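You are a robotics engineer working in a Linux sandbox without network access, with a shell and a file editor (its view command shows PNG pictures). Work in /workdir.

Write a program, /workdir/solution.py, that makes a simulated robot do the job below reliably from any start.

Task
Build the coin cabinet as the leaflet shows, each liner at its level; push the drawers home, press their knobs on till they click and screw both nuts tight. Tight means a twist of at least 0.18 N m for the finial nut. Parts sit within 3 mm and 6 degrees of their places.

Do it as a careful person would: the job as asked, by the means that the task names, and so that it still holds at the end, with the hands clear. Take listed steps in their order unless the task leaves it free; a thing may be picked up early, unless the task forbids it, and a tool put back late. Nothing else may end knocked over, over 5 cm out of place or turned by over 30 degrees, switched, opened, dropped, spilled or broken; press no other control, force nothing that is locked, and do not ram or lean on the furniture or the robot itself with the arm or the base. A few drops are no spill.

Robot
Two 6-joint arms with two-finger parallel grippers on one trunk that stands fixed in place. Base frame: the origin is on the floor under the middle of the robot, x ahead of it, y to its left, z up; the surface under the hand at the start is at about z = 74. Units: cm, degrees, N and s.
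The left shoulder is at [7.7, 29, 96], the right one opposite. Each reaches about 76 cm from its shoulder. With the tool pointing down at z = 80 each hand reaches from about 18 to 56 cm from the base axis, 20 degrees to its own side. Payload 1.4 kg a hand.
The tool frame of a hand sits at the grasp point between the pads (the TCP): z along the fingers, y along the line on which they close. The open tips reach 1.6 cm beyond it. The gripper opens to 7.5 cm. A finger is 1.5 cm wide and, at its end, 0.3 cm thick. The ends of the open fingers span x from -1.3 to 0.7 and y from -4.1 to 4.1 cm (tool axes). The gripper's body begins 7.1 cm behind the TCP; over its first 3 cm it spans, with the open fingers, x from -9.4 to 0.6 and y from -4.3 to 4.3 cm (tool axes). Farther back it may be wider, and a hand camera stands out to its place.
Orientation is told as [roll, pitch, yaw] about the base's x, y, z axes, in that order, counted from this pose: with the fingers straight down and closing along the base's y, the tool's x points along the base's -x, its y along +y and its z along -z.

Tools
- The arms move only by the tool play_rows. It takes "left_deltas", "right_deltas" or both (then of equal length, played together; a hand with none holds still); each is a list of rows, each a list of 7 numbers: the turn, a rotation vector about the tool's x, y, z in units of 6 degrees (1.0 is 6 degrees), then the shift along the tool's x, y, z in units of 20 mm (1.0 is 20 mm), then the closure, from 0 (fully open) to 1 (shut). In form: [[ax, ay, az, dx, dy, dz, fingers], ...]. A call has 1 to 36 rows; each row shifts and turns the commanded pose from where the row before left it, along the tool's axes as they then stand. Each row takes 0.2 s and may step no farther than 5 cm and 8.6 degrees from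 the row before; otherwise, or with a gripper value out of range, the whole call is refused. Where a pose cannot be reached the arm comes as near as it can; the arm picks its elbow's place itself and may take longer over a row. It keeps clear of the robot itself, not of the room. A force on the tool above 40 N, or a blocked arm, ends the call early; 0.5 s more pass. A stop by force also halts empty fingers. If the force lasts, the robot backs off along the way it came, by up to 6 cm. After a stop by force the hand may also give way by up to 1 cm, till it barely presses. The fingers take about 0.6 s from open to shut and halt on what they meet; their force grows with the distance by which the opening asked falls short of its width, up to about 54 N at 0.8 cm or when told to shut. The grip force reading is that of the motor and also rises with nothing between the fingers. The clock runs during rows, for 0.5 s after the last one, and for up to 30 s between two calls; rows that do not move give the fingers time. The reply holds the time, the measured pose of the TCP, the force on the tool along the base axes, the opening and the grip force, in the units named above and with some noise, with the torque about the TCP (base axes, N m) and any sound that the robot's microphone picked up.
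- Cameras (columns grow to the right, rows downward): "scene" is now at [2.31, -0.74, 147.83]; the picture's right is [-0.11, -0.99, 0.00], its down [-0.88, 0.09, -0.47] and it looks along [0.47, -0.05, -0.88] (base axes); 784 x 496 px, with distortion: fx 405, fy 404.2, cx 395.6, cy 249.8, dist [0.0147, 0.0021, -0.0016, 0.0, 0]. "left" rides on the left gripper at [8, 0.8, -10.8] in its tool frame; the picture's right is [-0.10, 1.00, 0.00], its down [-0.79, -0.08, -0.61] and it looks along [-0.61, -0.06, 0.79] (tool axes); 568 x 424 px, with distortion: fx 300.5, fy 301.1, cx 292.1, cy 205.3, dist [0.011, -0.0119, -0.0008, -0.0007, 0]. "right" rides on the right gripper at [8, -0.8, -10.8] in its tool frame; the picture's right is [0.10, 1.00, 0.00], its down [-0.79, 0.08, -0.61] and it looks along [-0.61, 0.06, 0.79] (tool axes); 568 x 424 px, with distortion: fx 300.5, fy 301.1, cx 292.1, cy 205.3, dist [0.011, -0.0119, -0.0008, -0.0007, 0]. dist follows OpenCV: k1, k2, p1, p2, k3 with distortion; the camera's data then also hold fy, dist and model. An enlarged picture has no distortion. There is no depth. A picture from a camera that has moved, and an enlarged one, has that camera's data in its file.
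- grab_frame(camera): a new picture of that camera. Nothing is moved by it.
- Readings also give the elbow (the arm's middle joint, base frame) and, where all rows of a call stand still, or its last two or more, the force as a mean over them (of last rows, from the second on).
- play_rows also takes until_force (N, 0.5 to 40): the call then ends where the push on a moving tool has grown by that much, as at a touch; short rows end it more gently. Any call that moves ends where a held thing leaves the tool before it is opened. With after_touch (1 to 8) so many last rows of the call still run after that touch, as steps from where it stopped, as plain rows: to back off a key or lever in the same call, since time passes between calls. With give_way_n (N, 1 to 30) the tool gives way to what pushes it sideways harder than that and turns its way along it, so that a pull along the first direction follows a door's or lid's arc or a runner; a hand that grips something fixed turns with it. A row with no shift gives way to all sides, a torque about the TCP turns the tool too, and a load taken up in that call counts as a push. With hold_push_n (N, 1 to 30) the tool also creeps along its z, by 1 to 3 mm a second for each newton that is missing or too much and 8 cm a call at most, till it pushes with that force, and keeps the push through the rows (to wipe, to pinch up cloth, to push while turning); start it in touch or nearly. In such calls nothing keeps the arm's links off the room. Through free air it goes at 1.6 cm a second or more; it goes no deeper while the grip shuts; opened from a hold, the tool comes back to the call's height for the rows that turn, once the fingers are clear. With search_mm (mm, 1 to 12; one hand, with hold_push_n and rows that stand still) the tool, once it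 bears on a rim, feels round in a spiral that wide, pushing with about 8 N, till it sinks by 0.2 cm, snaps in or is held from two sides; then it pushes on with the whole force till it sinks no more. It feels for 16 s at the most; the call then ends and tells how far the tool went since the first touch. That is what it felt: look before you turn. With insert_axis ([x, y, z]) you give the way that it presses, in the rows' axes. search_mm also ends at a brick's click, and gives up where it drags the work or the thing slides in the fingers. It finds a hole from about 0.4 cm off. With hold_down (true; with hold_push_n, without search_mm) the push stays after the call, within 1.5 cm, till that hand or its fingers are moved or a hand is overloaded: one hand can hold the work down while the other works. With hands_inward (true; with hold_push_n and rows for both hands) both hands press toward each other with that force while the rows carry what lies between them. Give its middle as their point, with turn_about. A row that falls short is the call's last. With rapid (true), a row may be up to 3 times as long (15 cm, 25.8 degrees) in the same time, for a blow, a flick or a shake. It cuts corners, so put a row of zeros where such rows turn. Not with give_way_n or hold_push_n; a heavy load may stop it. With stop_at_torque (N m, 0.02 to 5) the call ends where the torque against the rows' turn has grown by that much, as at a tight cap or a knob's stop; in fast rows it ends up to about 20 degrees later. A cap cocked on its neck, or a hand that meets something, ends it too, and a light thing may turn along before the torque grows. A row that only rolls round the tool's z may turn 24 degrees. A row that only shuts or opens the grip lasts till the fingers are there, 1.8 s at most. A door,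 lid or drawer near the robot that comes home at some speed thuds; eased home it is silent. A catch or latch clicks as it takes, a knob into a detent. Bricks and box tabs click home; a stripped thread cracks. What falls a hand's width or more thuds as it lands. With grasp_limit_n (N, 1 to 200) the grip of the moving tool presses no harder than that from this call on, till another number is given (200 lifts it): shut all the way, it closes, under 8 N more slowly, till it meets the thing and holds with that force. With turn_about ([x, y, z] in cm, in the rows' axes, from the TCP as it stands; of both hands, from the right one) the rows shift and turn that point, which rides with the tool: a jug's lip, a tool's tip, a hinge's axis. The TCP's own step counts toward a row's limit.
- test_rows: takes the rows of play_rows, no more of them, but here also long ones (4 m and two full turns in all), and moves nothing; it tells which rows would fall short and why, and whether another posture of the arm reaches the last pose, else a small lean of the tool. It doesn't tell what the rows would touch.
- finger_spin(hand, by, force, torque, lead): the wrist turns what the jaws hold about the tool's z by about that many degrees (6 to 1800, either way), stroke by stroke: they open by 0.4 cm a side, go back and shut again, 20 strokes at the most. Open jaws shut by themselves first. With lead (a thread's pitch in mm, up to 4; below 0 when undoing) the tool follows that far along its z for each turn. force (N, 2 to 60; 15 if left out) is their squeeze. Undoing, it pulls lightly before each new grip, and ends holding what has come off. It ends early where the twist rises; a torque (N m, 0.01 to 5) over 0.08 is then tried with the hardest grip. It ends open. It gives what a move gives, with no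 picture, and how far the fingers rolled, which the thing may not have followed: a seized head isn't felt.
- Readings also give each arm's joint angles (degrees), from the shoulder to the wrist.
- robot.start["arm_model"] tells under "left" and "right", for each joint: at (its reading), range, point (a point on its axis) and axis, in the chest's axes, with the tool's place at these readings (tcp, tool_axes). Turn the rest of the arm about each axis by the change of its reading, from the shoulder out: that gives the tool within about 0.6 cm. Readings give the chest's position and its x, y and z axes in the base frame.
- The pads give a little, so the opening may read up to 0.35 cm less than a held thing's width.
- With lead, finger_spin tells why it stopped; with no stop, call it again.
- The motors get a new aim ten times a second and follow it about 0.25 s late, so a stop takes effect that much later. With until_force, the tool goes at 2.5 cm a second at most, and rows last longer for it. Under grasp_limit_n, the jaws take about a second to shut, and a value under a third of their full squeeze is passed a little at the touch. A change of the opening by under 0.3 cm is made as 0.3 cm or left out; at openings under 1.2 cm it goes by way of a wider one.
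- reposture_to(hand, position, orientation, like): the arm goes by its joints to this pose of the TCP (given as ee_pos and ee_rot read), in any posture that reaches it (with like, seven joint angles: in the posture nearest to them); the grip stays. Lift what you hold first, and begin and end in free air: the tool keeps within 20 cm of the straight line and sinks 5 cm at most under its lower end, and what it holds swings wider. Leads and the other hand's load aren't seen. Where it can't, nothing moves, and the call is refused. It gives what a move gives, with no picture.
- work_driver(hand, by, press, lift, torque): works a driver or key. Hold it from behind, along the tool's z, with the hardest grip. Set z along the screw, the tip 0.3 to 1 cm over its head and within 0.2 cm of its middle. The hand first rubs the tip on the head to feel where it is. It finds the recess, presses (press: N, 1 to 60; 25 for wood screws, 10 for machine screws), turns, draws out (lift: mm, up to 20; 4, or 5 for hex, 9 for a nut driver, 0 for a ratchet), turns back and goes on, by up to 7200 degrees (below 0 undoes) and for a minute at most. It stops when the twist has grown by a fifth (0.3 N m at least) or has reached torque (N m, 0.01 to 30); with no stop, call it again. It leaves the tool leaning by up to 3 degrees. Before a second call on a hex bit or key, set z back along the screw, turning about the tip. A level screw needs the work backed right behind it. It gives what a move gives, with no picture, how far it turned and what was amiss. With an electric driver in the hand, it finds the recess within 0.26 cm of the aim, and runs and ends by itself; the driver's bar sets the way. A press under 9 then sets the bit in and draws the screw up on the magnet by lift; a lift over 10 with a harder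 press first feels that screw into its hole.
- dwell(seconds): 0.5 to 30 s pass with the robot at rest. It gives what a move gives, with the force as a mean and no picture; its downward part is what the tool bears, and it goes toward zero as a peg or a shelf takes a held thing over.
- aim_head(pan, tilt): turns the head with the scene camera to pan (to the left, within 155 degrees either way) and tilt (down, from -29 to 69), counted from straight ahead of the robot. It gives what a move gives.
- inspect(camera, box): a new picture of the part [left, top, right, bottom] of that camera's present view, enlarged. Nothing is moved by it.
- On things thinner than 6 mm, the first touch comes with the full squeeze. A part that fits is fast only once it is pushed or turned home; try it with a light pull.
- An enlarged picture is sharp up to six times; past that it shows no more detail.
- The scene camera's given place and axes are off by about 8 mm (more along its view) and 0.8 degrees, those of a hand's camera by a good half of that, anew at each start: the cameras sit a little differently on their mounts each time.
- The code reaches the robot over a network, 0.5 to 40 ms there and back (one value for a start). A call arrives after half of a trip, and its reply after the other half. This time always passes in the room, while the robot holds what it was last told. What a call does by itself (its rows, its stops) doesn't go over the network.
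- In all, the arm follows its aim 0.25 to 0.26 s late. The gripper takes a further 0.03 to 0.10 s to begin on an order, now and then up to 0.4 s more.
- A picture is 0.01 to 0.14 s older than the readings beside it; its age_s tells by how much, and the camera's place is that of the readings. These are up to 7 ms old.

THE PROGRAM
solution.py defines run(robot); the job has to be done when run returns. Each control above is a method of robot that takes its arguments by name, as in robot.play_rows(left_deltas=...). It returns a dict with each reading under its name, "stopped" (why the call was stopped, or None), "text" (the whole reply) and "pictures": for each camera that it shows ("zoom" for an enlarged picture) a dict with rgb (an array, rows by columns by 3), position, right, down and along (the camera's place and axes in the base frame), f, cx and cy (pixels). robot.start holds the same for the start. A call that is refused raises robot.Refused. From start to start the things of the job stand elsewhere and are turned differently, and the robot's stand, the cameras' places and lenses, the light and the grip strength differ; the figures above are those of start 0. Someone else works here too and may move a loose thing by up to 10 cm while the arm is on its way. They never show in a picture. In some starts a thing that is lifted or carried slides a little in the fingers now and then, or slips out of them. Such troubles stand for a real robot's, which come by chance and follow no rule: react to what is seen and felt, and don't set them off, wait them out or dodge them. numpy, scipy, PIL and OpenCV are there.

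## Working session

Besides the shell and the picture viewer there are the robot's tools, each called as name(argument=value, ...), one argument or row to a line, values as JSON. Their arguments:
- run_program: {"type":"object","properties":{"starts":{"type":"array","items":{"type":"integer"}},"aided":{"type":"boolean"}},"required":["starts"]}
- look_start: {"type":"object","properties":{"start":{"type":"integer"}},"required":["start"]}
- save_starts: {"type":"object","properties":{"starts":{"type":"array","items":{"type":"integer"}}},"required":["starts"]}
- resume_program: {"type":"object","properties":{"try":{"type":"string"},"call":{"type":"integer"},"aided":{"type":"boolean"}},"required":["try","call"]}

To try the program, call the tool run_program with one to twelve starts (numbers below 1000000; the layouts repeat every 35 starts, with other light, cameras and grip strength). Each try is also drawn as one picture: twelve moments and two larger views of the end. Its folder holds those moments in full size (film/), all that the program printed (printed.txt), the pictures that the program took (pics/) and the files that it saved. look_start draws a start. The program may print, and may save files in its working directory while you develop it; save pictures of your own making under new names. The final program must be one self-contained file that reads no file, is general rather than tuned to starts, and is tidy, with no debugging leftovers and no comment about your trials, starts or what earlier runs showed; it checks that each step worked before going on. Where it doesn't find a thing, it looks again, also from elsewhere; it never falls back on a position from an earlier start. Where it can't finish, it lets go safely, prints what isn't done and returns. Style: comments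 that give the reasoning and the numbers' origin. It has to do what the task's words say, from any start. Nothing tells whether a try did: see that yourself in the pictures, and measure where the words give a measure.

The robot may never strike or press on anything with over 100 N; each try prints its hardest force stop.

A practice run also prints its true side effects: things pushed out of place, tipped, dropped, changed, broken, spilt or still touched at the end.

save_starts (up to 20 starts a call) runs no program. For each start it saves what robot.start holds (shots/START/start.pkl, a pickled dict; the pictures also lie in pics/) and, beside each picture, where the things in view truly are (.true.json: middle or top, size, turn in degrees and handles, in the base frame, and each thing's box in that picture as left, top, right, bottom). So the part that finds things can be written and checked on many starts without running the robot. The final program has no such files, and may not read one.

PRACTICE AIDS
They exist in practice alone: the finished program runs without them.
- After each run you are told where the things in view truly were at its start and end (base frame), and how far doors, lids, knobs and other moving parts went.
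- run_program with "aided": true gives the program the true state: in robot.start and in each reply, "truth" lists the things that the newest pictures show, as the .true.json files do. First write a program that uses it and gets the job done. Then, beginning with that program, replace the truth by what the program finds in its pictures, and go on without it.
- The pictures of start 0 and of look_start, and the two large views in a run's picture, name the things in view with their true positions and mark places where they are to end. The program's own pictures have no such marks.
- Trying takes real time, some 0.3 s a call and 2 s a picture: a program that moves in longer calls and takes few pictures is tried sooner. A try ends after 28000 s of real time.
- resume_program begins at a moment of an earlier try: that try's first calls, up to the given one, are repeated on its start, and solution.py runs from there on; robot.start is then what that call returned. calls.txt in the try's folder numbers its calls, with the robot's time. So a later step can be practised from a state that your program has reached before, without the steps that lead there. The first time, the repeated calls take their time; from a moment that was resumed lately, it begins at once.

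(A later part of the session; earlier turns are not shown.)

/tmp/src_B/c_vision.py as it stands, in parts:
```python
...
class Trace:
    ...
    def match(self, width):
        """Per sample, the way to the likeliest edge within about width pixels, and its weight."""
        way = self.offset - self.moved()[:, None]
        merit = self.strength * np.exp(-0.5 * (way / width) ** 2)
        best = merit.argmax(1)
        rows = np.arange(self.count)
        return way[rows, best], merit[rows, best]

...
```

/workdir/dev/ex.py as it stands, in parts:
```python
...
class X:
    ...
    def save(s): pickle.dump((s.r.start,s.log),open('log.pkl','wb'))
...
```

run_program(
  starts=[77,78,81,82,84,85,86,87,88,95,98,106],
)

```text
start 77: the program ran to its end; ended at 2168 s after 1586 calls; force stops 0; side effects: none; picture: runs/065_start77/film.png
truly, at the start (base frame, cm): cabinet plinth middle [49.8, 3.1, 82.0], turned -77.0 degrees; cabinet side middle [53.2, 41.0, 80.8], turned -180.0 degrees; cabinet side middle [53.2, 23.0, 80.8], turned -180.0 degrees; cabinet back middle [58.7, 32.0, 80.5], turned -90.0 degrees; coin drawer middle [32.3, 39.5, 75.9], turned -90.0 degrees; dime liner middle [42.1, -14.7, 75.7], turned -90.0 degrees; coin drawer middle [32.3, 24.5, 75.9], turned -90.0 degrees; cent liner middle [27.8, -8.7, 75.7], turned 74.0 degrees; coin drawer middle [44.7, 39.5, 75.9], turned -90.0 degrees; nickel liner middle [42.1, -27.7, 75.7], turned -90.0 degrees; coin drawer middle [44.7, 24.5, 75.9], turned -90.0 degrees; quarter liner middle [28.4, -26.7, 75.7], turned 86.0 degrees; cabinet top middle [54.3, -17.3, 76.8], turned -90.0 degrees; name board middle [58.7, -34.0, 76.8], turned -90.0 degrees; drawer knob middle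 [29.5, -37.7, 76.1], turned -90.0 degrees; drawer knob middle [36.9, -37.5, 75.7], turned 54.0 degrees
truly, at the end (base frame, cm): cabinet plinth middle [44.0, 4.1, 82.0], turned -101.0 degrees; cabinet side middle [45.2, 10.2, 81.4], turned -101.0 degrees; cabinet side middle [42.9, -2.0, 81.4], turned 79.0 degrees; coin drawer middle [43.4, 4.2, 79.9], turned -101.0 degrees; coin drawer middle [43.2, 4.2, 76.9], turned -101.0 degrees; coin drawer middle [43.4, 4.2, 85.5], turned -101.0 degrees; coin drawer middle [43.4, 4.2, 82.7], turned -101.0 degrees; cabinet top middle [43.9, 4.1, 88.6], turned -101.0 degrees; name board middle [48.7, 3.2, 89.7], turned -101.0 degrees; drawer knob middle [38.0, 5.3, 77.0], turned -100.0 degrees; drawer knob middle [38.1, 5.2, 85.6], turned -101.0 degrees; drawer knob middle [38.1, 5.2, 80.0], turned -101.0 degrees; drawer knob middle [38.1, 5.2, 82.8], turned -101.0 degrees; finial nut middle [45.2, 10.5, 89.7], turned 97.0 degrees; finial nut middle [42.8, -2.3, 89.7], turned -67.0 degrees; drawer parts board middle [43.6, 32.3, 75.6], turned -91.0 degrees
The cabinet is built.

start 78: the program ran to its end; ended at 2097 s after 1534 calls; force stops 0; side effects: none; picture: runs/065_start78/film.png
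truly, at the start (base frame, cm): cabinet plinth middle [52.9, 3.7, 82.0], turned -81.0 degrees; cabinet side middle [53.2, 41.0, 80.8], turned 180.0 degrees; cabinet side middle [53.2, 23.0, 80.8], turned -180.0 degrees; cabinet back middle [58.7, 32.0, 80.5], turned -90.0 degrees; coin drawer middle [32.3, 39.5, 75.9], turned -90.0 degrees; dime liner middle [42.1, -14.7, 75.7], turned -90.0 degrees; coin drawer middle [32.3, 24.5, 75.9], turned -90.0 degrees; cent liner middle [31.3, -14.7, 75.7], turned -90.0 degrees; coin drawer middle [44.7, 39.5, 75.9], turned -90.0 degrees; nickel liner middle [41.9, -26.4, 75.7], turned -91.0 degrees; coin drawer middle [44.7, 24.5, 75.9], turned -90.0 degrees; quarter liner middle [31.3, -27.7, 75.7], turned -90.0 degrees; cabinet top middle [54.3, -17.3, 76.8], turned -90.0 degrees; name board middle [58.7, -34.0, 76.8], turned -90.0 degrees; drawer knob middle [29.5, -37.7, 76.1], turned -90.0 degrees; drawer knob middle [32.9, -36.2, 75.7], turned -90.0 degrees
truly, at the end (base frame, cm): cabinet plinth middle [43.8, 3.6, 82.0], turned -99.0 degrees; cabinet side middle [44.8, 9.8, 81.4], turned -99.0 degrees; cabinet side middle [42.8, -2.6, 81.4], turned 81.0 degrees; cabinet back middle [48.5, 2.8, 81.5], turned 81.0 degrees; coin drawer middle [43.1, 3.8, 79.9], turned -99.0 degrees; dime liner middle [43.3, 3.7, 77.1], turned -99.0 degrees; coin drawer middle [43.1, 3.7, 76.9], turned -99.0 degrees; cent liner middle [43.2, 3.7, 80.1], turned 81.0 degrees; coin drawer middle [43.1, 3.7, 85.5], turned -99.0 degrees; nickel liner middle [43.3, 3.7, 82.9], turned -99.0 degrees; coin drawer middle [43.1, 3.8, 82.7], turned -99.0 degrees; cabinet top middle [43.8, 3.6, 88.6], turned -99.0 degrees; name board middle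 [48.5, 2.9, 89.7], turned -99.0 degrees; drawer knob middle [37.9, 4.5, 77.0], turned -99.0 degrees; drawer knob middle [37.8, 4.5, 85.6], turned 81.0 degrees; drawer knob middle [37.9, 4.6, 80.0], turned 81.0 degrees
knob 1: the knob 2 is not where or as it was
knob 3: the knob 4 is not where or as it was
The cabinet is built.

start 81: the program ran to its end; ended at 2392 s after 1745 calls; force stops 0; side effects: none; picture: runs/065_start81/film.png
truly, at the start (base frame, cm): cabinet plinth middle [46.1, 9.8, 82.0], turned -89.0 degrees; cabinet side middle [48.2, 46.0, 80.8], turned -180.0 degrees; cabinet side middle [48.2, 28.0, 80.8], turned -180.0 degrees; cabinet back middle [53.7, 37.0, 80.5], turned -90.0 degrees; coin drawer middle [27.3, 44.5, 75.9], turned -90.0 degrees; dime liner middle [34.9, -8.5, 75.7], turned 114.0 degrees; coin drawer middle [27.3, 29.5, 75.9], turned -90.0 degrees; cent liner middle [23.0, -6.6, 75.7], turned -98.0 degrees; coin drawer middle [39.7, 44.5, 75.9], turned -90.0 degrees; nickel liner middle [37.1, -22.7, 75.7], turned -90.0 degrees; coin drawer middle [39.7, 29.5, 75.9], turned -90.0 degrees; quarter liner middle [24.7, -24.6, 75.7], turned 160.0 degrees; cabinet top middle [49.3, -12.3, 76.8], turned -90.0 degrees; name board middle [53.7, -29.0, 76.8], turned -90.0 degrees; drawer knob middle [24.5, -32.7, 76.1], turned -90.0 degrees; drawer knob middle [50.3, -27.0, 75.7], turned 97.0 degrees
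truly, at the end (base frame, cm): cabinet plinth middle [44.8, 8.7, 82.0], turned -102.0 degrees; cabinet side middle [46.1, 14.8, 81.4], turned -103.0 degrees; cabinet side middle [43.4, 2.6, 81.4], turned 78.0 degrees; cabinet back middle [49.4, 7.7, 81.5], turned 78.0 degrees; coin drawer middle [44.1, 8.9, 79.9], turned -102.0 degrees; dime liner middle [44.1, 8.8, 77.1], turned 78.0 degrees; coin drawer middle [44.1, 8.9, 76.9], turned -102.0 degrees; cent liner middle [44.3, 8.9, 80.1], turned 78.0 degrees; coin drawer middle [44.1, 8.9, 85.5], turned -102.0 degrees; nickel liner middle [44.1, 8.9, 82.9], turned -102.0 degrees; coin drawer middle [44.0, 8.9, 82.7], turned -102.0 degrees; cabinet top middle [44.7, 8.7, 88.6], turned -102.0 degrees; name board middle [49.3, 7.7, 89.7], turned -102.0 degrees; drawer knob middle [38.9, 10.1, 77.0], turned 78.0 degrees; drawer knob middle [38.9, 10.0, 85.6], turned -102.0 degrees; drawer knob middle [38.9, 10.0, 80.0], turned -102.0 degrees
liner 4: the orange liner is not where or as it was
knob 3: the right arm cannot reach there
The cabinet is built.

start 82: the program ran to its end; ended at 2302 s after 1704 calls; force stops 0; side effects: none; picture: runs/065_start82/film.png
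truly, at the start (base frame, cm): cabinet plinth middle [55.8, -1.0, 82.0], turned 72.0 degrees; cabinet side middle [58.2, 36.0, 80.8], turned 180.0 degrees; cabinet side middle [58.2, 18.0, 80.8], turned -180.0 degrees; cabinet back middle [63.7, 27.0, 80.5], turned -90.0 degrees; coin drawer middle [37.3, 34.5, 75.9], turned -90.0 degrees; dime liner middle [47.1, -19.7, 75.7], turned -90.0 degrees; coin drawer middle [37.3, 19.5, 75.9], turned -90.0 degrees; cent liner middle [33.9, -21.8, 75.7], turned 5.0 degrees; coin drawer middle [49.7, 34.5, 75.9], turned -90.0 degrees; nickel liner middle [47.1, -32.7, 75.7], turned -90.0 degrees; coin drawer middle [49.7, 19.5, 75.9], turned -90.0 degrees; quarter liner middle [36.3, -32.7, 75.7], turned -90.0 degrees; cabinet top middle [59.3, -22.3, 76.8], turned -90.0 degrees; name board middle [63.7, -39.0, 76.8], turned -90.0 degrees; drawer knob middle [46.3, -40.5, 75.7], turned 168.0 degrees; drawer knob middle [39.7, -42.7, 76.1], turned -90.0 degrees
truly, at the end (base frame, cm): cabinet plinth middle [44.7, -1.1, 82.0], turned -99.0 degrees; cabinet side middle [45.7, 5.1, 81.4], turned -99.0 degrees; cabinet side middle [43.7, -7.3, 81.4], turned 81.0 degrees; cabinet back middle [49.5, -1.8, 81.5], turned -99.0 degrees; coin drawer middle [44.0, -1.0, 79.9], turned -99.0 degrees; dime liner middle [44.2, -1.0, 77.1], turned -99.0 degrees; coin drawer middle [44.0, -1.0, 76.9], turned -99.0 degrees; cent liner middle [44.2, -1.1, 80.1], turned -99.0 degrees; coin drawer middle [44.0, -1.1, 85.5], turned -99.0 degrees; nickel liner middle [44.2, -1.1, 82.9], turned 81.0 degrees; coin drawer middle [44.0, -1.0, 82.7], turned -99.0 degrees; cabinet top middle [44.6, -1.2, 88.6], turned -99.0 degrees; name board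 middle [49.4, -1.9, 89.7], turned -99.0 degrees; drawer knob middle [38.8, -0.2, 85.6], turned 81.0 degrees; drawer knob middle [38.8, -0.1, 77.0], turned -99.0 degrees; drawer knob middle [38.8, -0.2, 80.0], turned -99.0 degrees
nut 1: the nut 1 is not where or as it was
nut 2: the nut 2 is not where or as it was
The cabinet is built.

start 84: the program ran to its end; ended at 2531 s after 1847 calls; force stops 0; side effects: none; picture: runs/065_start84/film.png
truly, at the start (base frame, cm): cabinet plinth middle [43.9, 4.5, 82.0], turned -96.0 degrees; cabinet side middle [48.2, 41.0, 80.8], turned 180.0 degrees; cabinet side middle [48.2, 23.0, 80.8], turned -180.0 degrees; cabinet back middle [53.7, 32.0, 80.5], turned -90.0 degrees; coin drawer middle [27.3, 39.5, 75.9], turned -90.0 degrees; dime liner middle [37.1, -14.7, 75.7], turned -90.0 degrees; coin drawer middle [27.3, 24.5, 75.9], turned -90.0 degrees; cent liner middle [26.3, -14.7, 75.7], turned -90.0 degrees; coin drawer middle [39.7, 39.5, 75.9], turned -90.0 degrees; nickel liner middle [37.1, -27.7, 75.7], turned -90.0 degrees; coin drawer middle [39.7, 24.5, 75.9], turned -90.0 degrees; quarter liner middle [25.8, -29.9, 75.7], turned 175.0 degrees; cabinet top middle [49.3, -17.3, 76.8], turned -90.0 degrees; name board middle [53.7, -34.0, 76.8], turned -90.0 degrees; drawer knob middle [24.5, -37.7, 76.1], turned -90.0 degrees; drawer knob middle [32.2, -37.3, 75.7], turned 62.0 degrees
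truly, at the end (base frame, cm): cabinet plinth middle [44.8, 3.5, 82.0], turned -99.0 degrees; cabinet side middle [45.8, 9.7, 81.4], turned -99.0 degrees; cabinet side middle [43.8, -2.7, 81.4], turned 81.0 degrees; cabinet back middle [49.5, 2.8, 81.5], turned 81.0 degrees; coin drawer middle [44.1, 3.7, 79.9], turned -99.0 degrees; dime liner middle [44.3, 3.6, 77.1], turned -98.0 degrees; coin drawer middle [44.1, 3.6, 76.9], turned -99.0 degrees; cent liner middle [44.2, 3.6, 80.1], turned 82.0 degrees; coin drawer middle [44.1, 3.6, 85.5], turned -99.0 degrees; nickel liner middle [44.2, 3.6, 82.9], turned -99.0 degrees; coin drawer middle [44.1, 3.7, 82.7], turned -99.0 degrees; cabinet top middle [44.8, 3.5, 88.6], turned -99.0 degrees; name board middle [49.5, 2.8, 89.7], turned -99.0 degrees; drawer knob middle [38.9, 4.4, 77.0], turned -99.0 degrees; drawer knob middle [38.8, 4.4, 85.6], turned 81.0 degrees; drawer knob middle [38.9, 4.5, 80.0], turned 81.0 degrees
liner 3: the fingers missed the blue liner
drawer 3: the left arm stopped in row 6 (left hand): the held thing left the tool; the commanded pose is now the measured one
knob 2: the knob 1 is not seen in its place
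The cabinet is built.

start 85: the program ran to its end; ended at 2269 s after 1693 calls; force stops 0; side effects: none; picture: runs/065_start85/film.png
truly, at the start (base frame, cm): cabinet plinth middle [50.7, -6.6, 82.0], turned 79.0 degrees; cabinet side middle [53.2, 31.0, 80.8], turned 180.0 degrees; cabinet side middle [53.2, 13.0, 80.8], turned -180.0 degrees; cabinet back middle [58.7, 22.0, 80.5], turned -90.0 degrees; coin drawer middle [32.3, 29.5, 75.9], turned -90.0 degrees; dime liner middle [42.1, -24.7, 75.7], turned -90.0 degrees; coin drawer middle [32.3, 14.5, 75.9], turned -90.0 degrees; cent liner middle [31.3, -24.7, 75.7], turned -90.0 degrees; coin drawer middle [44.7, 29.5, 75.9], turned -90.0 degrees; nickel liner middle [42.1, -37.7, 75.7], turned -90.0 degrees; coin drawer middle [44.7, 14.5, 75.9], turned -90.0 degrees; quarter liner middle [31.3, -37.7, 75.7], turned -90.0 degrees; cabinet top middle [54.3, -27.3, 76.8], turned -90.0 degrees; name board middle [58.7, -44.0, 76.8], turned -90.0 degrees; drawer knob middle [29.5, -47.7, 76.1], turned -90.0 degrees; drawer knob middle [34.7, -47.7, 76.1], turned -90.0 degrees
truly, at the end (base frame, cm): cabinet plinth middle [44.4, -6.3, 82.0], turned -101.0 degrees; cabinet side middle [45.7, -0.2, 81.4], turned -101.0 degrees; cabinet side middle [43.2, -12.5, 81.4], turned 79.0 degrees; coin drawer middle [43.8, -6.2, 79.9], turned -101.0 degrees; coin drawer middle [43.8, -6.2, 76.9], turned -101.0 degrees; coin drawer middle [43.8, -6.2, 85.5], turned -101.0 degrees; coin drawer middle [43.8, -6.2, 82.7], turned -101.0 degrees; cabinet top middle [44.3, -6.3, 88.6], turned -101.0 degrees; name board middle [49.0, -7.3, 89.7], turned -102.0 degrees; drawer knob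 middle [38.6, -5.2, 77.0], turned 79.0 degrees; drawer knob middle [38.6, -5.2, 80.0], turned 79.0 degrees; drawer knob middle [38.6, -5.2, 82.8], turned -101.0 degrees; drawer knob middle [38.6, -5.2, 85.6], turned 79.0 degrees; finial nut middle [45.7, 0.1, 89.7], turned -125.0 degrees; finial nut middle [43.1, -12.7, 89.7], turned -27.0 degrees; liner parts board middle [42.7, -34.7, 75.0], turned -91.0 degrees
The cabinet is built.

start 86: the program ran to its end; ended at 2315 s after 1704 calls; force stops 0; side effects: none; picture: runs/065_start86/film.png
truly, at the start (base frame, cm): cabinet plinth middle [56.6, 14.0, 82.0], turned -99.0 degrees; cabinet side middle [58.2, 33.0, 80.8], turned -180.0 degrees; cabinet back middle [63.7, 42.0, 80.5], turned -90.0 degrees; coin drawer middle [37.3, 49.5, 75.9], turned -90.0 degrees; dime liner middle [47.1, -4.7, 75.7], turned -90.0 degrees; coin drawer middle [37.3, 34.5, 75.9], turned -90.0 degrees; cent liner middle [35.9, 2.5, 75.6], turned 1.0 degrees; coin drawer middle [49.7, 49.5, 75.9], turned -90.0 degrees; nickel liner middle [47.1, -17.7, 75.7], turned -90.0 degrees; coin drawer middle [49.7, 34.5, 75.9], turned -90.0 degrees; quarter liner middle [36.3, -17.7, 75.7], turned -90.0 degrees; cabinet top middle [59.3, -7.3, 76.8], turned -90.0 degrees; name board middle [63.7, -24.0, 76.8], turned -90.0 degrees; drawer knob middle [37.7, -27.2, 75.7], turned -7.0 degrees; drawer knob middle [41.1, -24.1, 75.7], turned -44.0 degrees; drawer knob middle [32.0, -26.9, 75.7], turned 39.0 degrees
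truly, at the end (base frame, cm): cabinet plinth middle [45.1, 13.9, 82.0], turned -97.0 degrees; cabinet side middle [45.9, 20.1, 81.4], turned -97.0 degrees; cabinet side middle [44.4, 7.7, 81.4], turned 83.0 degrees; cabinet back middle [49.9, 13.4, 81.5], turned 83.0 degrees; coin drawer middle [44.5, 14.1, 79.9], turned -97.0 degrees; dime liner middle [44.7, 14.1, 77.1], turned 83.0 degrees; coin drawer middle [44.5, 14.1, 76.9], turned -97.0 degrees; cent liner middle [44.7, 14.0, 80.1], turned 83.0 degrees; coin drawer middle [44.5, 14.1, 85.5], turned -97.0 degrees; nickel liner middle [44.7, 14.0, 82.9], turned 83.0 degrees; coin drawer middle [44.5, 14.1, 82.7], turned -97.0 degrees; cabinet top middle [45.2, 13.9, 88.6], turned -97.0 degrees; name board middle [50.0, 13.4, 89.7], turned -96.0 degrees; drawer knob middle [39.2, 14.7, 80.0], turned -97.0 degrees; drawer knob middle [39.2, 14.7, 77.0], turned 83.0 degrees; drawer knob middle [39.2, 14.7, 85.6], turned -97.0 degrees
knob 2: the knob 4 is not where or as it was
knob 4: the knob 4 is not where or as it was
knob 4: the knob 4 is not where or as it was
knob 4: the knob 4 is not seen in its place
The cabinet is built.

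start 87: the program ran to its end; ended at 2035 s after 1493 calls; force stops 0; side effects: none; picture: runs/065_start87/film.png
truly, at the start (base frame, cm): cabinet plinth middle [46.3, -3.0, 82.0], turned -93.0 degrees; cabinet side middle [48.1, 35.5, 80.8], turned -179.0 degrees; cabinet side middle [48.2, 17.5, 80.8], turned -179.0 degrees; cabinet back middle [53.6, 26.5, 80.5], turned -89.0 degrees; coin drawer middle [27.1, 33.8, 75.9], turned -89.0 degrees; dime liner middle [37.1, -19.7, 75.7], turned -90.0 degrees; coin drawer middle [27.2, 18.8, 75.9], turned -89.0 degrees; cent liner middle [26.3, -19.7, 75.7], turned -90.0 degrees; coin drawer middle [39.5, 33.9, 75.9], turned -89.0 degrees; nickel liner middle [37.1, -32.7, 75.7], turned -90.0 degrees; coin drawer middle [39.6, 18.9, 75.9], turned -89.0 degrees; quarter liner middle [26.3, -32.7, 75.7], turned -90.0 degrees; cabinet top middle [49.3, -22.3, 76.8], turned -90.0 degrees; name board middle [53.7, -39.0, 76.8], turned -90.0 degrees; drawer knob middle [24.5, -42.7, 76.1], turned -90.0 degrees; drawer knob middle [29.7, -42.7, 76.1], turned -90.0 degrees
truly, at the end (base frame, cm): cabinet plinth middle [44.9, -1.5, 82.0], turned -99.0 degrees; cabinet side middle [45.9, 4.7, 81.4], turned -99.0 degrees; cabinet side middle [43.9, -7.6, 81.4], turned 81.0 degrees; coin drawer middle [44.2, -1.3, 79.9], turned -99.0 degrees; coin drawer middle [44.1, -1.3, 76.9], turned -99.0 degrees; coin drawer middle [44.1, -1.4, 85.5], turned -99.0 degrees; coin drawer middle [44.1, -1.3, 82.7], turned -99.0 degrees; cabinet top middle [44.9, -1.5, 88.6], turned -99.0 degrees; name board middle [49.7, -2.3, 89.7], turned -99.0 degrees; drawer knob middle [38.9, -0.5, 77.0], turned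 -99.0 degrees; drawer knob middle [38.9, -0.4, 80.0], turned -99.0 degrees; drawer knob middle [38.8, -0.5, 85.6], turned -99.0 degrees; drawer knob middle [38.9, -0.5, 82.8], turned 81.0 degrees; finial nut middle [45.9, 4.9, 89.7], turned -31.0 degrees; finial nut middle [43.8, -7.9, 89.7], turned 24.0 degrees; liner parts board middle [38.8, -29.5, 75.0], turned -91.0 degrees
The cabinet is built.

start 88: the program ran to its end; ended at 2217 s after 1654 calls; force stops 0; side effects: none; picture: runs/065_start88/film.png
truly, at the start (base frame, cm): cabinet plinth middle [51.2, 11.6, 82.0], turned -173.0 degrees; cabinet side middle [53.2, 51.0, 80.8], turned -180.0 degrees; cabinet side middle [53.2, 33.0, 80.8], turned -180.0 degrees; cabinet back middle [58.7, 42.0, 80.5], turned -90.0 degrees; coin drawer middle [32.3, 49.5, 75.9], turned -90.0 degrees; dime liner middle [42.1, -4.7, 75.7], turned -90.0 degrees; coin drawer middle [32.3, 34.5, 75.9], turned -90.0 degrees; cent liner middle [31.5, 0.0, 75.7], turned 101.0 degrees; coin drawer middle [44.7, 49.5, 75.9], turned -90.0 degrees; nickel liner middle [42.1, -17.7, 75.7], turned -90.0 degrees; coin drawer middle [44.7, 34.5, 75.9], turned -90.0 degrees; quarter liner middle [30.1, -17.7, 75.7], turned -120.0 degrees; cabinet top middle [54.3, -7.3, 76.8], turned -90.0 degrees; name board middle [58.7, -24.0, 76.8], turned -90.0 degrees; drawer knob middle [43.8, -25.4, 75.7], turned 32.0 degrees; drawer knob middle [30.8, -29.7, 75.7], turned 175.0 degrees
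truly, at the end (base frame, cm): cabinet plinth middle [43.9, 13.6, 82.0], turned -99.0 degrees; cabinet side middle [45.0, 19.8, 81.4], turned -99.0 degrees; cabinet side middle [43.0, 7.4, 81.4], turned 81.0 degrees; coin drawer middle [43.3, 13.8, 79.9], turned -99.0 degrees; coin drawer middle [43.3, 13.7, 76.9], turned -99.0 degrees; coin drawer middle [43.3, 13.8, 85.5], turned -99.0 degrees; coin drawer middle [43.3, 13.8, 82.7], turned -99.0 degrees; cabinet top middle [43.9, 13.5, 88.6], turned -99.0 degrees; name board middle [48.6, 12.8, 89.7], turned -99.0 degrees; drawer knob middle [38.0, 14.5, 77.0], turned 81.0 degrees; drawer knob middle [38.1, 14.7, 85.6], turned -99.0 degrees; drawer knob middle [38.1, 14.7, 82.8], turned -99.0 degrees; drawer knob middle [38.1, 14.7, 80.0], turned -99.0 degrees; finial nut middle [45.0, 20.0, 89.7], turned 133.0 degrees; finial nut middle [42.9, 7.2, 89.7], turned -1.0 degrees; drawer parts board middle [43.3, 42.0, 75.6], turned -91.0 degrees
liner 1: the green liner is not where or as it was
knob 1: the knob 2 is not where or as it was
knob 3: the knob 3 is not where or as it was
The cabinet is built.

start 95: the program ran to its end; ended at 2093 s after 1506 calls; force stops 0; side effects: none; picture: runs/065_start95/film.png
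truly, at the start (base frame, cm): cabinet plinth middle [55.4, 9.0, 82.0], turned -105.0 degrees; cabinet side middle [58.2, 46.0, 80.8], turned 180.0 degrees; cabinet side middle [58.2, 28.0, 80.8], turned -180.0 degrees; cabinet back middle [63.7, 37.0, 80.5], turned -90.0 degrees; coin drawer middle [37.3, 44.5, 75.9], turned -90.0 degrees; dime liner middle [47.1, -9.7, 75.7], turned -90.0 degrees; coin drawer middle [37.3, 29.5, 75.9], turned -90.0 degrees; cent liner middle [34.8, -3.7, 75.7], turned -23.0 degrees; coin drawer middle [49.7, 44.5, 75.9], turned -90.0 degrees; nickel liner middle [47.1, -22.7, 75.7], turned -90.0 degrees; coin drawer middle [49.7, 29.5, 75.9], turned -90.0 degrees; quarter liner middle [36.3, -22.7, 75.7], turned -90.0 degrees; cabinet top middle [59.3, -12.3, 76.8], turned -90.0 degrees; name board middle [63.7, -29.0, 76.8], turned -90.0 degrees; drawer knob middle [36.5, -33.0, 75.7], turned 21.0 degrees; drawer knob middle [39.7, -32.7, 76.1], turned -90.0 degrees
truly, at the end (base frame, cm): cabinet plinth middle [43.9, 8.5, 82.0], turned -101.0 degrees; cabinet side middle [45.1, 14.6, 81.4], turned -101.0 degrees; cabinet side middle [42.7, 2.3, 81.4], turned 79.0 degrees; coin drawer middle [43.3, 8.7, 79.9], turned -101.0 degrees; coin drawer middle [43.2, 8.6, 76.9], turned -101.0 degrees; coin drawer middle [43.2, 8.6, 85.5], turned -101.0 degrees; coin drawer middle [43.3, 8.6, 82.7], turned -101.0 degrees; cabinet top middle [43.9, 8.5, 88.6], turned -101.0 degrees; name board middle [48.6, 7.6, 89.7], turned -101.0 degrees; drawer knob middle [38.0, 9.6, 85.6], turned 79.0 degrees; drawer knob middle [38.0, 9.6, 77.0], turned 79.0 degrees; drawer knob middle [38.0, 9.7, 80.0], turned 79.0 degrees; drawer knob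 middle [38.0, 9.7, 82.8], turned 79.0 degrees; finial nut middle [45.1, 14.9, 89.7], turned -172.0 degrees; finial nut middle [42.6, 2.1, 89.7], turned -142.0 degrees
The cabinet is built.

start 98: the program ran to its end; ended at 2330 s after 1692 calls; force stops 0; side effects: none; picture: runs/065_start98/film.png
truly, at the start (base frame, cm): cabinet plinth middle [49.0, 0.0, 82.0], turned 22.0 degrees; cabinet side middle [53.2, 36.0, 80.8], turned -180.0 degrees; cabinet side middle [53.2, 18.0, 80.8], turned -180.0 degrees; cabinet back middle [58.7, 27.0, 80.5], turned -90.0 degrees; coin drawer middle [32.3, 34.5, 75.9], turned -90.0 degrees; dime liner middle [42.1, -19.7, 75.7], turned -90.0 degrees; coin drawer middle [32.3, 19.5, 75.9], turned -90.0 degrees; cent liner middle [29.2, -17.1, 75.7], turned 134.0 degrees; coin drawer middle [44.7, 34.5, 75.9], turned -90.0 degrees; nickel liner middle [42.1, -32.7, 75.7], turned -90.0 degrees; coin drawer middle [44.7, 19.5, 75.9], turned -90.0 degrees; quarter liner middle [31.3, -32.7, 75.7], turned -90.0 degrees; cabinet top middle [54.3, -22.3, 76.8], turned -90.0 degrees; name board middle [58.7, -39.0, 76.8], turned -90.0 degrees; drawer knob middle [29.5, -42.7, 76.1], turned -90.0 degrees; drawer knob middle [44.4, -40.2, 75.7], turned 49.0 degrees
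truly, at the end (base frame, cm): cabinet plinth middle [44.2, -1.4, 82.0], turned -100.0 degrees; cabinet side middle [45.3, 4.8, 81.4], turned -100.0 degrees; cabinet side middle [43.1, -7.6, 81.4], turned 80.0 degrees; cabinet back middle [48.9, -2.2, 81.5], turned -100.0 degrees; coin drawer middle [43.4, -1.3, 79.9], turned -100.0 degrees; dime liner middle [43.6, -1.2, 77.1], turned -99.0 degrees; coin drawer middle [43.4, -1.2, 76.9], turned -99.0 degrees; cent liner middle [43.5, -1.3, 80.1], turned -100.0 degrees; coin drawer middle [43.5, -1.3, 85.5], turned -100.0 degrees; nickel liner middle [43.7, -1.2, 82.9], turned 80.0 degrees; coin drawer middle [43.5, -1.2, 82.7], turned -100.0 degrees; cabinet top middle [44.1, -1.4, 88.6], turned -100.0 degrees; name board middle [48.9, -2.2, 89.7], turned -100.0 degrees; drawer knob middle [38.1, -0.4, 77.0], turned -99.0 degrees; drawer knob middle [38.3, -0.4, 85.6], turned 80.0 degrees; drawer knob middle [38.1, -0.4, 80.0], turned 80.0 degrees
liner 4: the orange liner is not where or as it was
nut 2: the right arm stopped in row 8 (right hand): the held thing left the tool; the commanded pose is now the measured one
The cabinet is built.

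start 106: the program ran to its end; ended at 2204 s after 1643 calls; force stops 0; side effects: none; picture: runs/065_start106/film.png
truly, at the start (base frame, cm): cabinet plinth middle [58.1, -1.8, 82.0], turned -89.0 degrees; cabinet side middle [58.2, 36.0, 80.8], turned -180.0 degrees; cabinet side middle [58.2, 18.0, 80.8], turned -180.0 degrees; cabinet back middle [63.7, 27.0, 80.5], turned -90.0 degrees; coin drawer middle [37.3, 34.5, 75.9], turned -90.0 degrees; dime liner middle [46.2, -22.1, 75.7], turned 94.0 degrees; coin drawer middle [37.3, 19.5, 75.9], turned -90.0 degrees; cent liner middle [36.3, -19.7, 75.7], turned -90.0 degrees; coin drawer middle [49.7, 34.5, 75.9], turned -90.0 degrees; nickel liner middle [46.6, -34.8, 75.7], turned 93.0 degrees; coin drawer middle [49.7, 19.5, 75.9], turned -90.0 degrees; quarter liner middle [35.0, -34.3, 75.7], turned -107.0 degrees; cabinet top middle [59.3, -22.3, 76.8], turned -90.0 degrees; name board middle [63.7, -39.0, 76.8], turned -90.0 degrees; drawer knob middle [34.5, -42.7, 76.1], turned -90.0 degrees; drawer knob middle [39.7, -42.7, 76.1], turned -90.0 degrees
truly, at the end (base frame, cm): cabinet plinth middle [44.6, -1.4, 82.0], turned -99.0 degrees; cabinet side middle [45.7, 4.8, 81.4], turned -99.0 degrees; cabinet side middle [43.7, -7.6, 81.4], turned 81.0 degrees; coin drawer middle [44.0, -1.3, 79.9], turned -99.0 degrees; coin drawer middle [44.0, -1.2, 76.9], turned -99.0 degrees; coin drawer middle [44.0, -1.2, 85.5], turned -99.0 degrees; coin drawer middle [43.9, -1.3, 82.7], turned -99.0 degrees; cabinet top middle [44.7, -1.4, 88.6], turned -99.0 degrees; name board middle [49.4, -2.2, 89.7], turned -99.0 degrees; drawer knob middle [38.7, -0.4, 77.0], turned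 81.0 degrees; drawer knob middle [38.7, -0.4, 80.0], turned -99.0 degrees; drawer knob middle [38.7, -0.4, 85.6], turned -99.0 degrees; drawer knob middle [38.7, -0.5, 82.8], turned 81.0 degrees; finial nut middle [45.7, 5.1, 89.7], turned -37.0 degrees; finial nut middle [43.6, -7.8, 89.7], turned -128.0 degrees; liner parts board middle [47.9, -30.8, 75.0], turned -87.0 degrees
liner 1: the green liner is not where or as it was
knob 4: the knob 1 is not where or as it was
knob 4: the knob 1 is not where or as it was
The cabinet is built.
```

```bash
cd /workdir && ls runs/065_start78 runs/065_start78/film && python3 - <<'E'
from PIL import Image
for name,ss in (('a',(78,81,82)),('b',(84,86,98))):
    ims=[Image.open(f'runs/065_start{s}/film.png') for s in ss]
    w,h=ims[0].size
    out=Image.new('RGB',(w,400*3))
    for i,im in enumerate(ims): out.paste(im.crop((0,600,w,1000)),(0,400*i))
    out.save(f'v/end_{name}.png')
E
```

```text
runs/065_start78:
calls.txt
film
film.png
pics
printed.txt
solution.py

runs/065_start78/film:
00_0s.png
01_39s.png
02_110s.png
03_173s.png
04_273s.png
05_533s.png
06_665s.png
07_919s.png
08_1143s.png
09_1407s.png
10_1925s.png
11_2097s.png
```

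View /workdir/v/end_a.png

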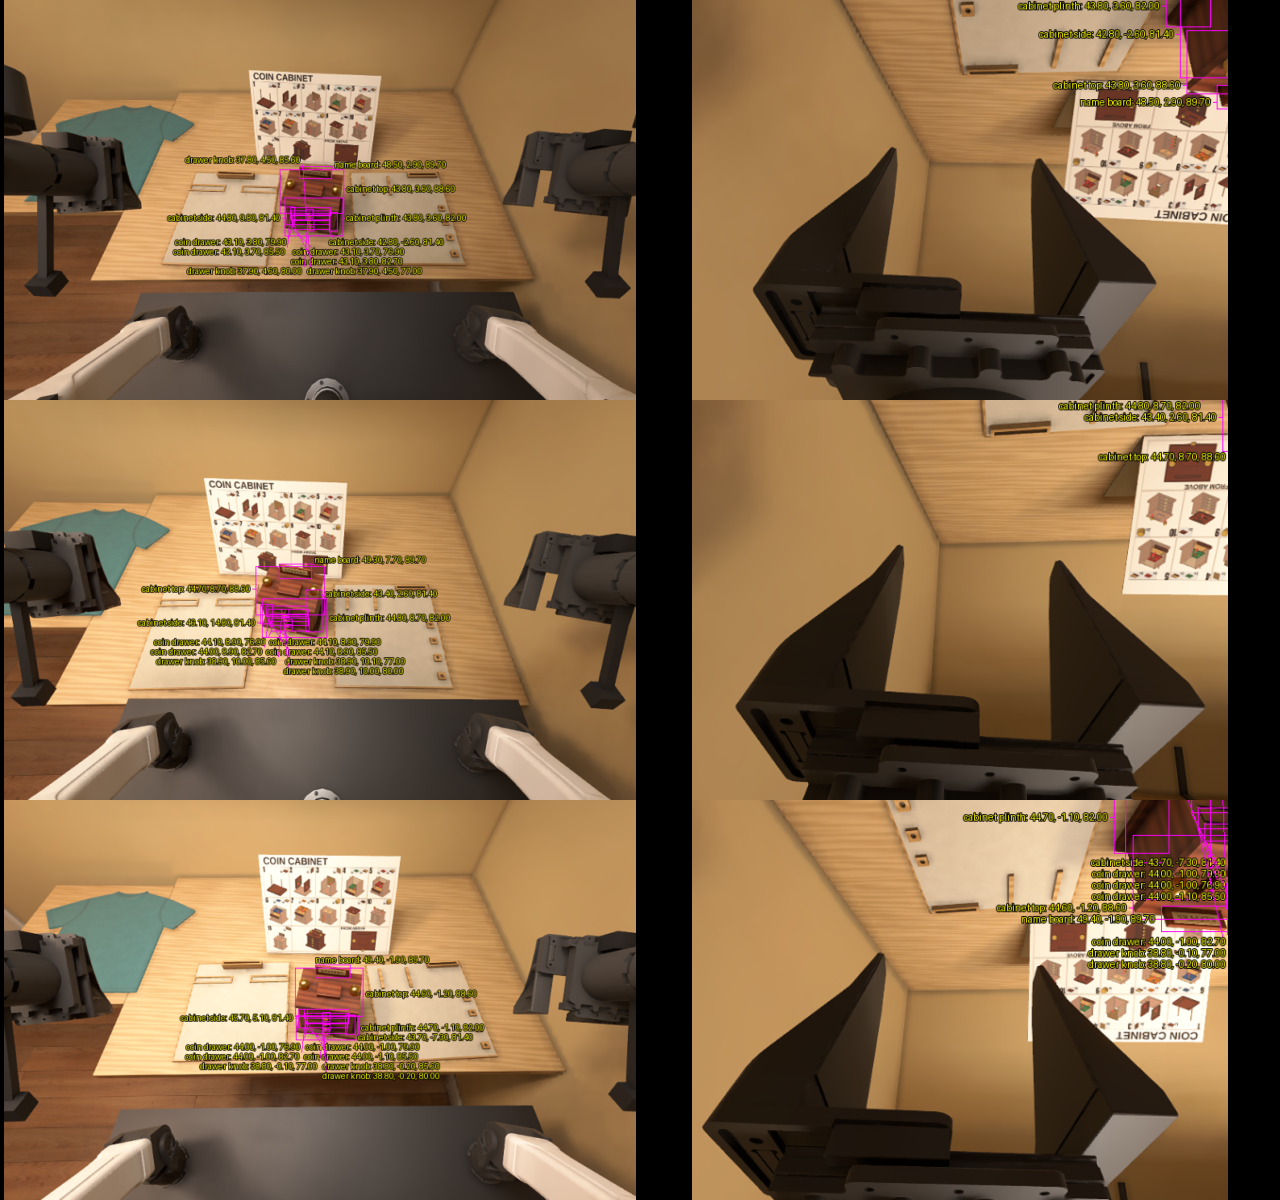

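View /workdir/v/end_b.png

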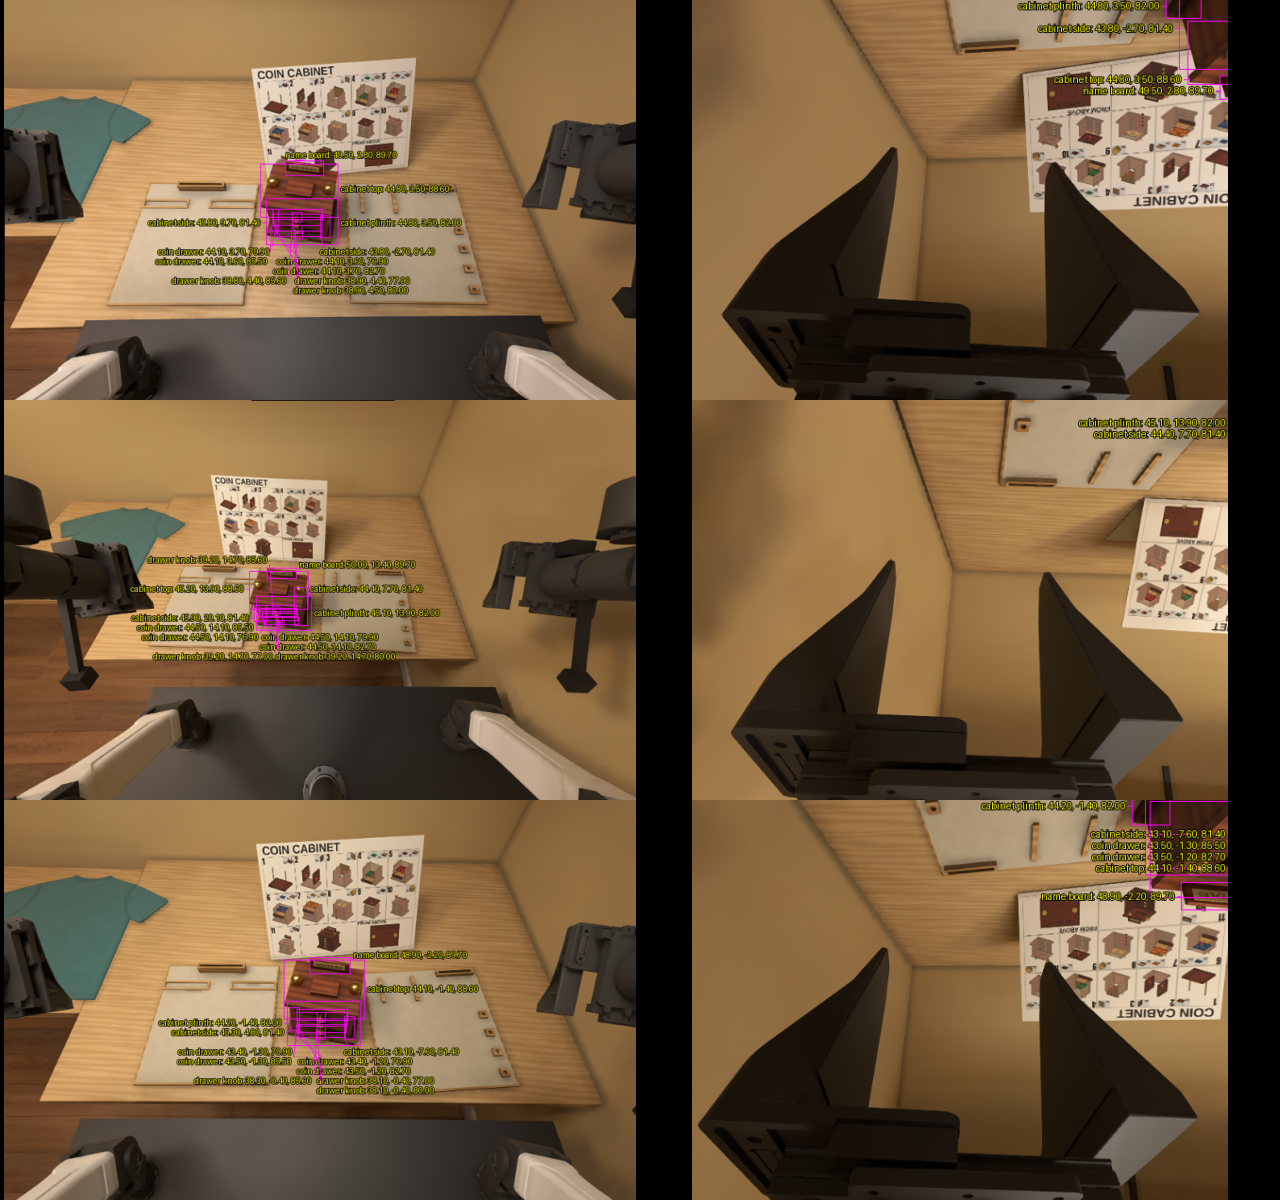

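```bash
cd /workdir && ls runs/065_start78/pics | wc -l; ls runs/065_start78/pics | tail -12; python3 - <<'E'
from PIL import Image, ImageDraw
import glob,re,os
ss=[77,78,81,82,84,85,86,87,88,95,98,106]
for name,group in (('a',ss[:6]),('b',ss[6:])):
    out=Image.new('RGB',(1600,900))
    for i,s in enumerate(group):
        P=sorted([p for p in glob.glob(f'runs/065_start{s}/pics/*') if p.endswith(('.png','.jpg'))],key=lambda p:int(re.match(r'\d+',os.path.basename(p))[0]))
        r=[p for p in P if 'right' in os.path.basename(p)][-1]; z=P[-1]
        for k,p in enumerate((r,z)):
            im=Image.open(p).convert('RGB').resize((400,300)); ImageDraw.Draw(im).text((4,4),f'{s} {os.path.basename(p)}',fill='yellow')
            out.paste(im,(800*(i%2)+400*k,300*(i//2)))
    out.save(f'v/last_{name}.png')
E
```

```text
920
975_zoom.json
975_zoom.png
980_right.json
980_right.png
981_zoom.json
981_zoom.png
982_left.json
982_left.png
983_zoom.json
983_zoom.png
984_zoom.json
984_zoom.png
```

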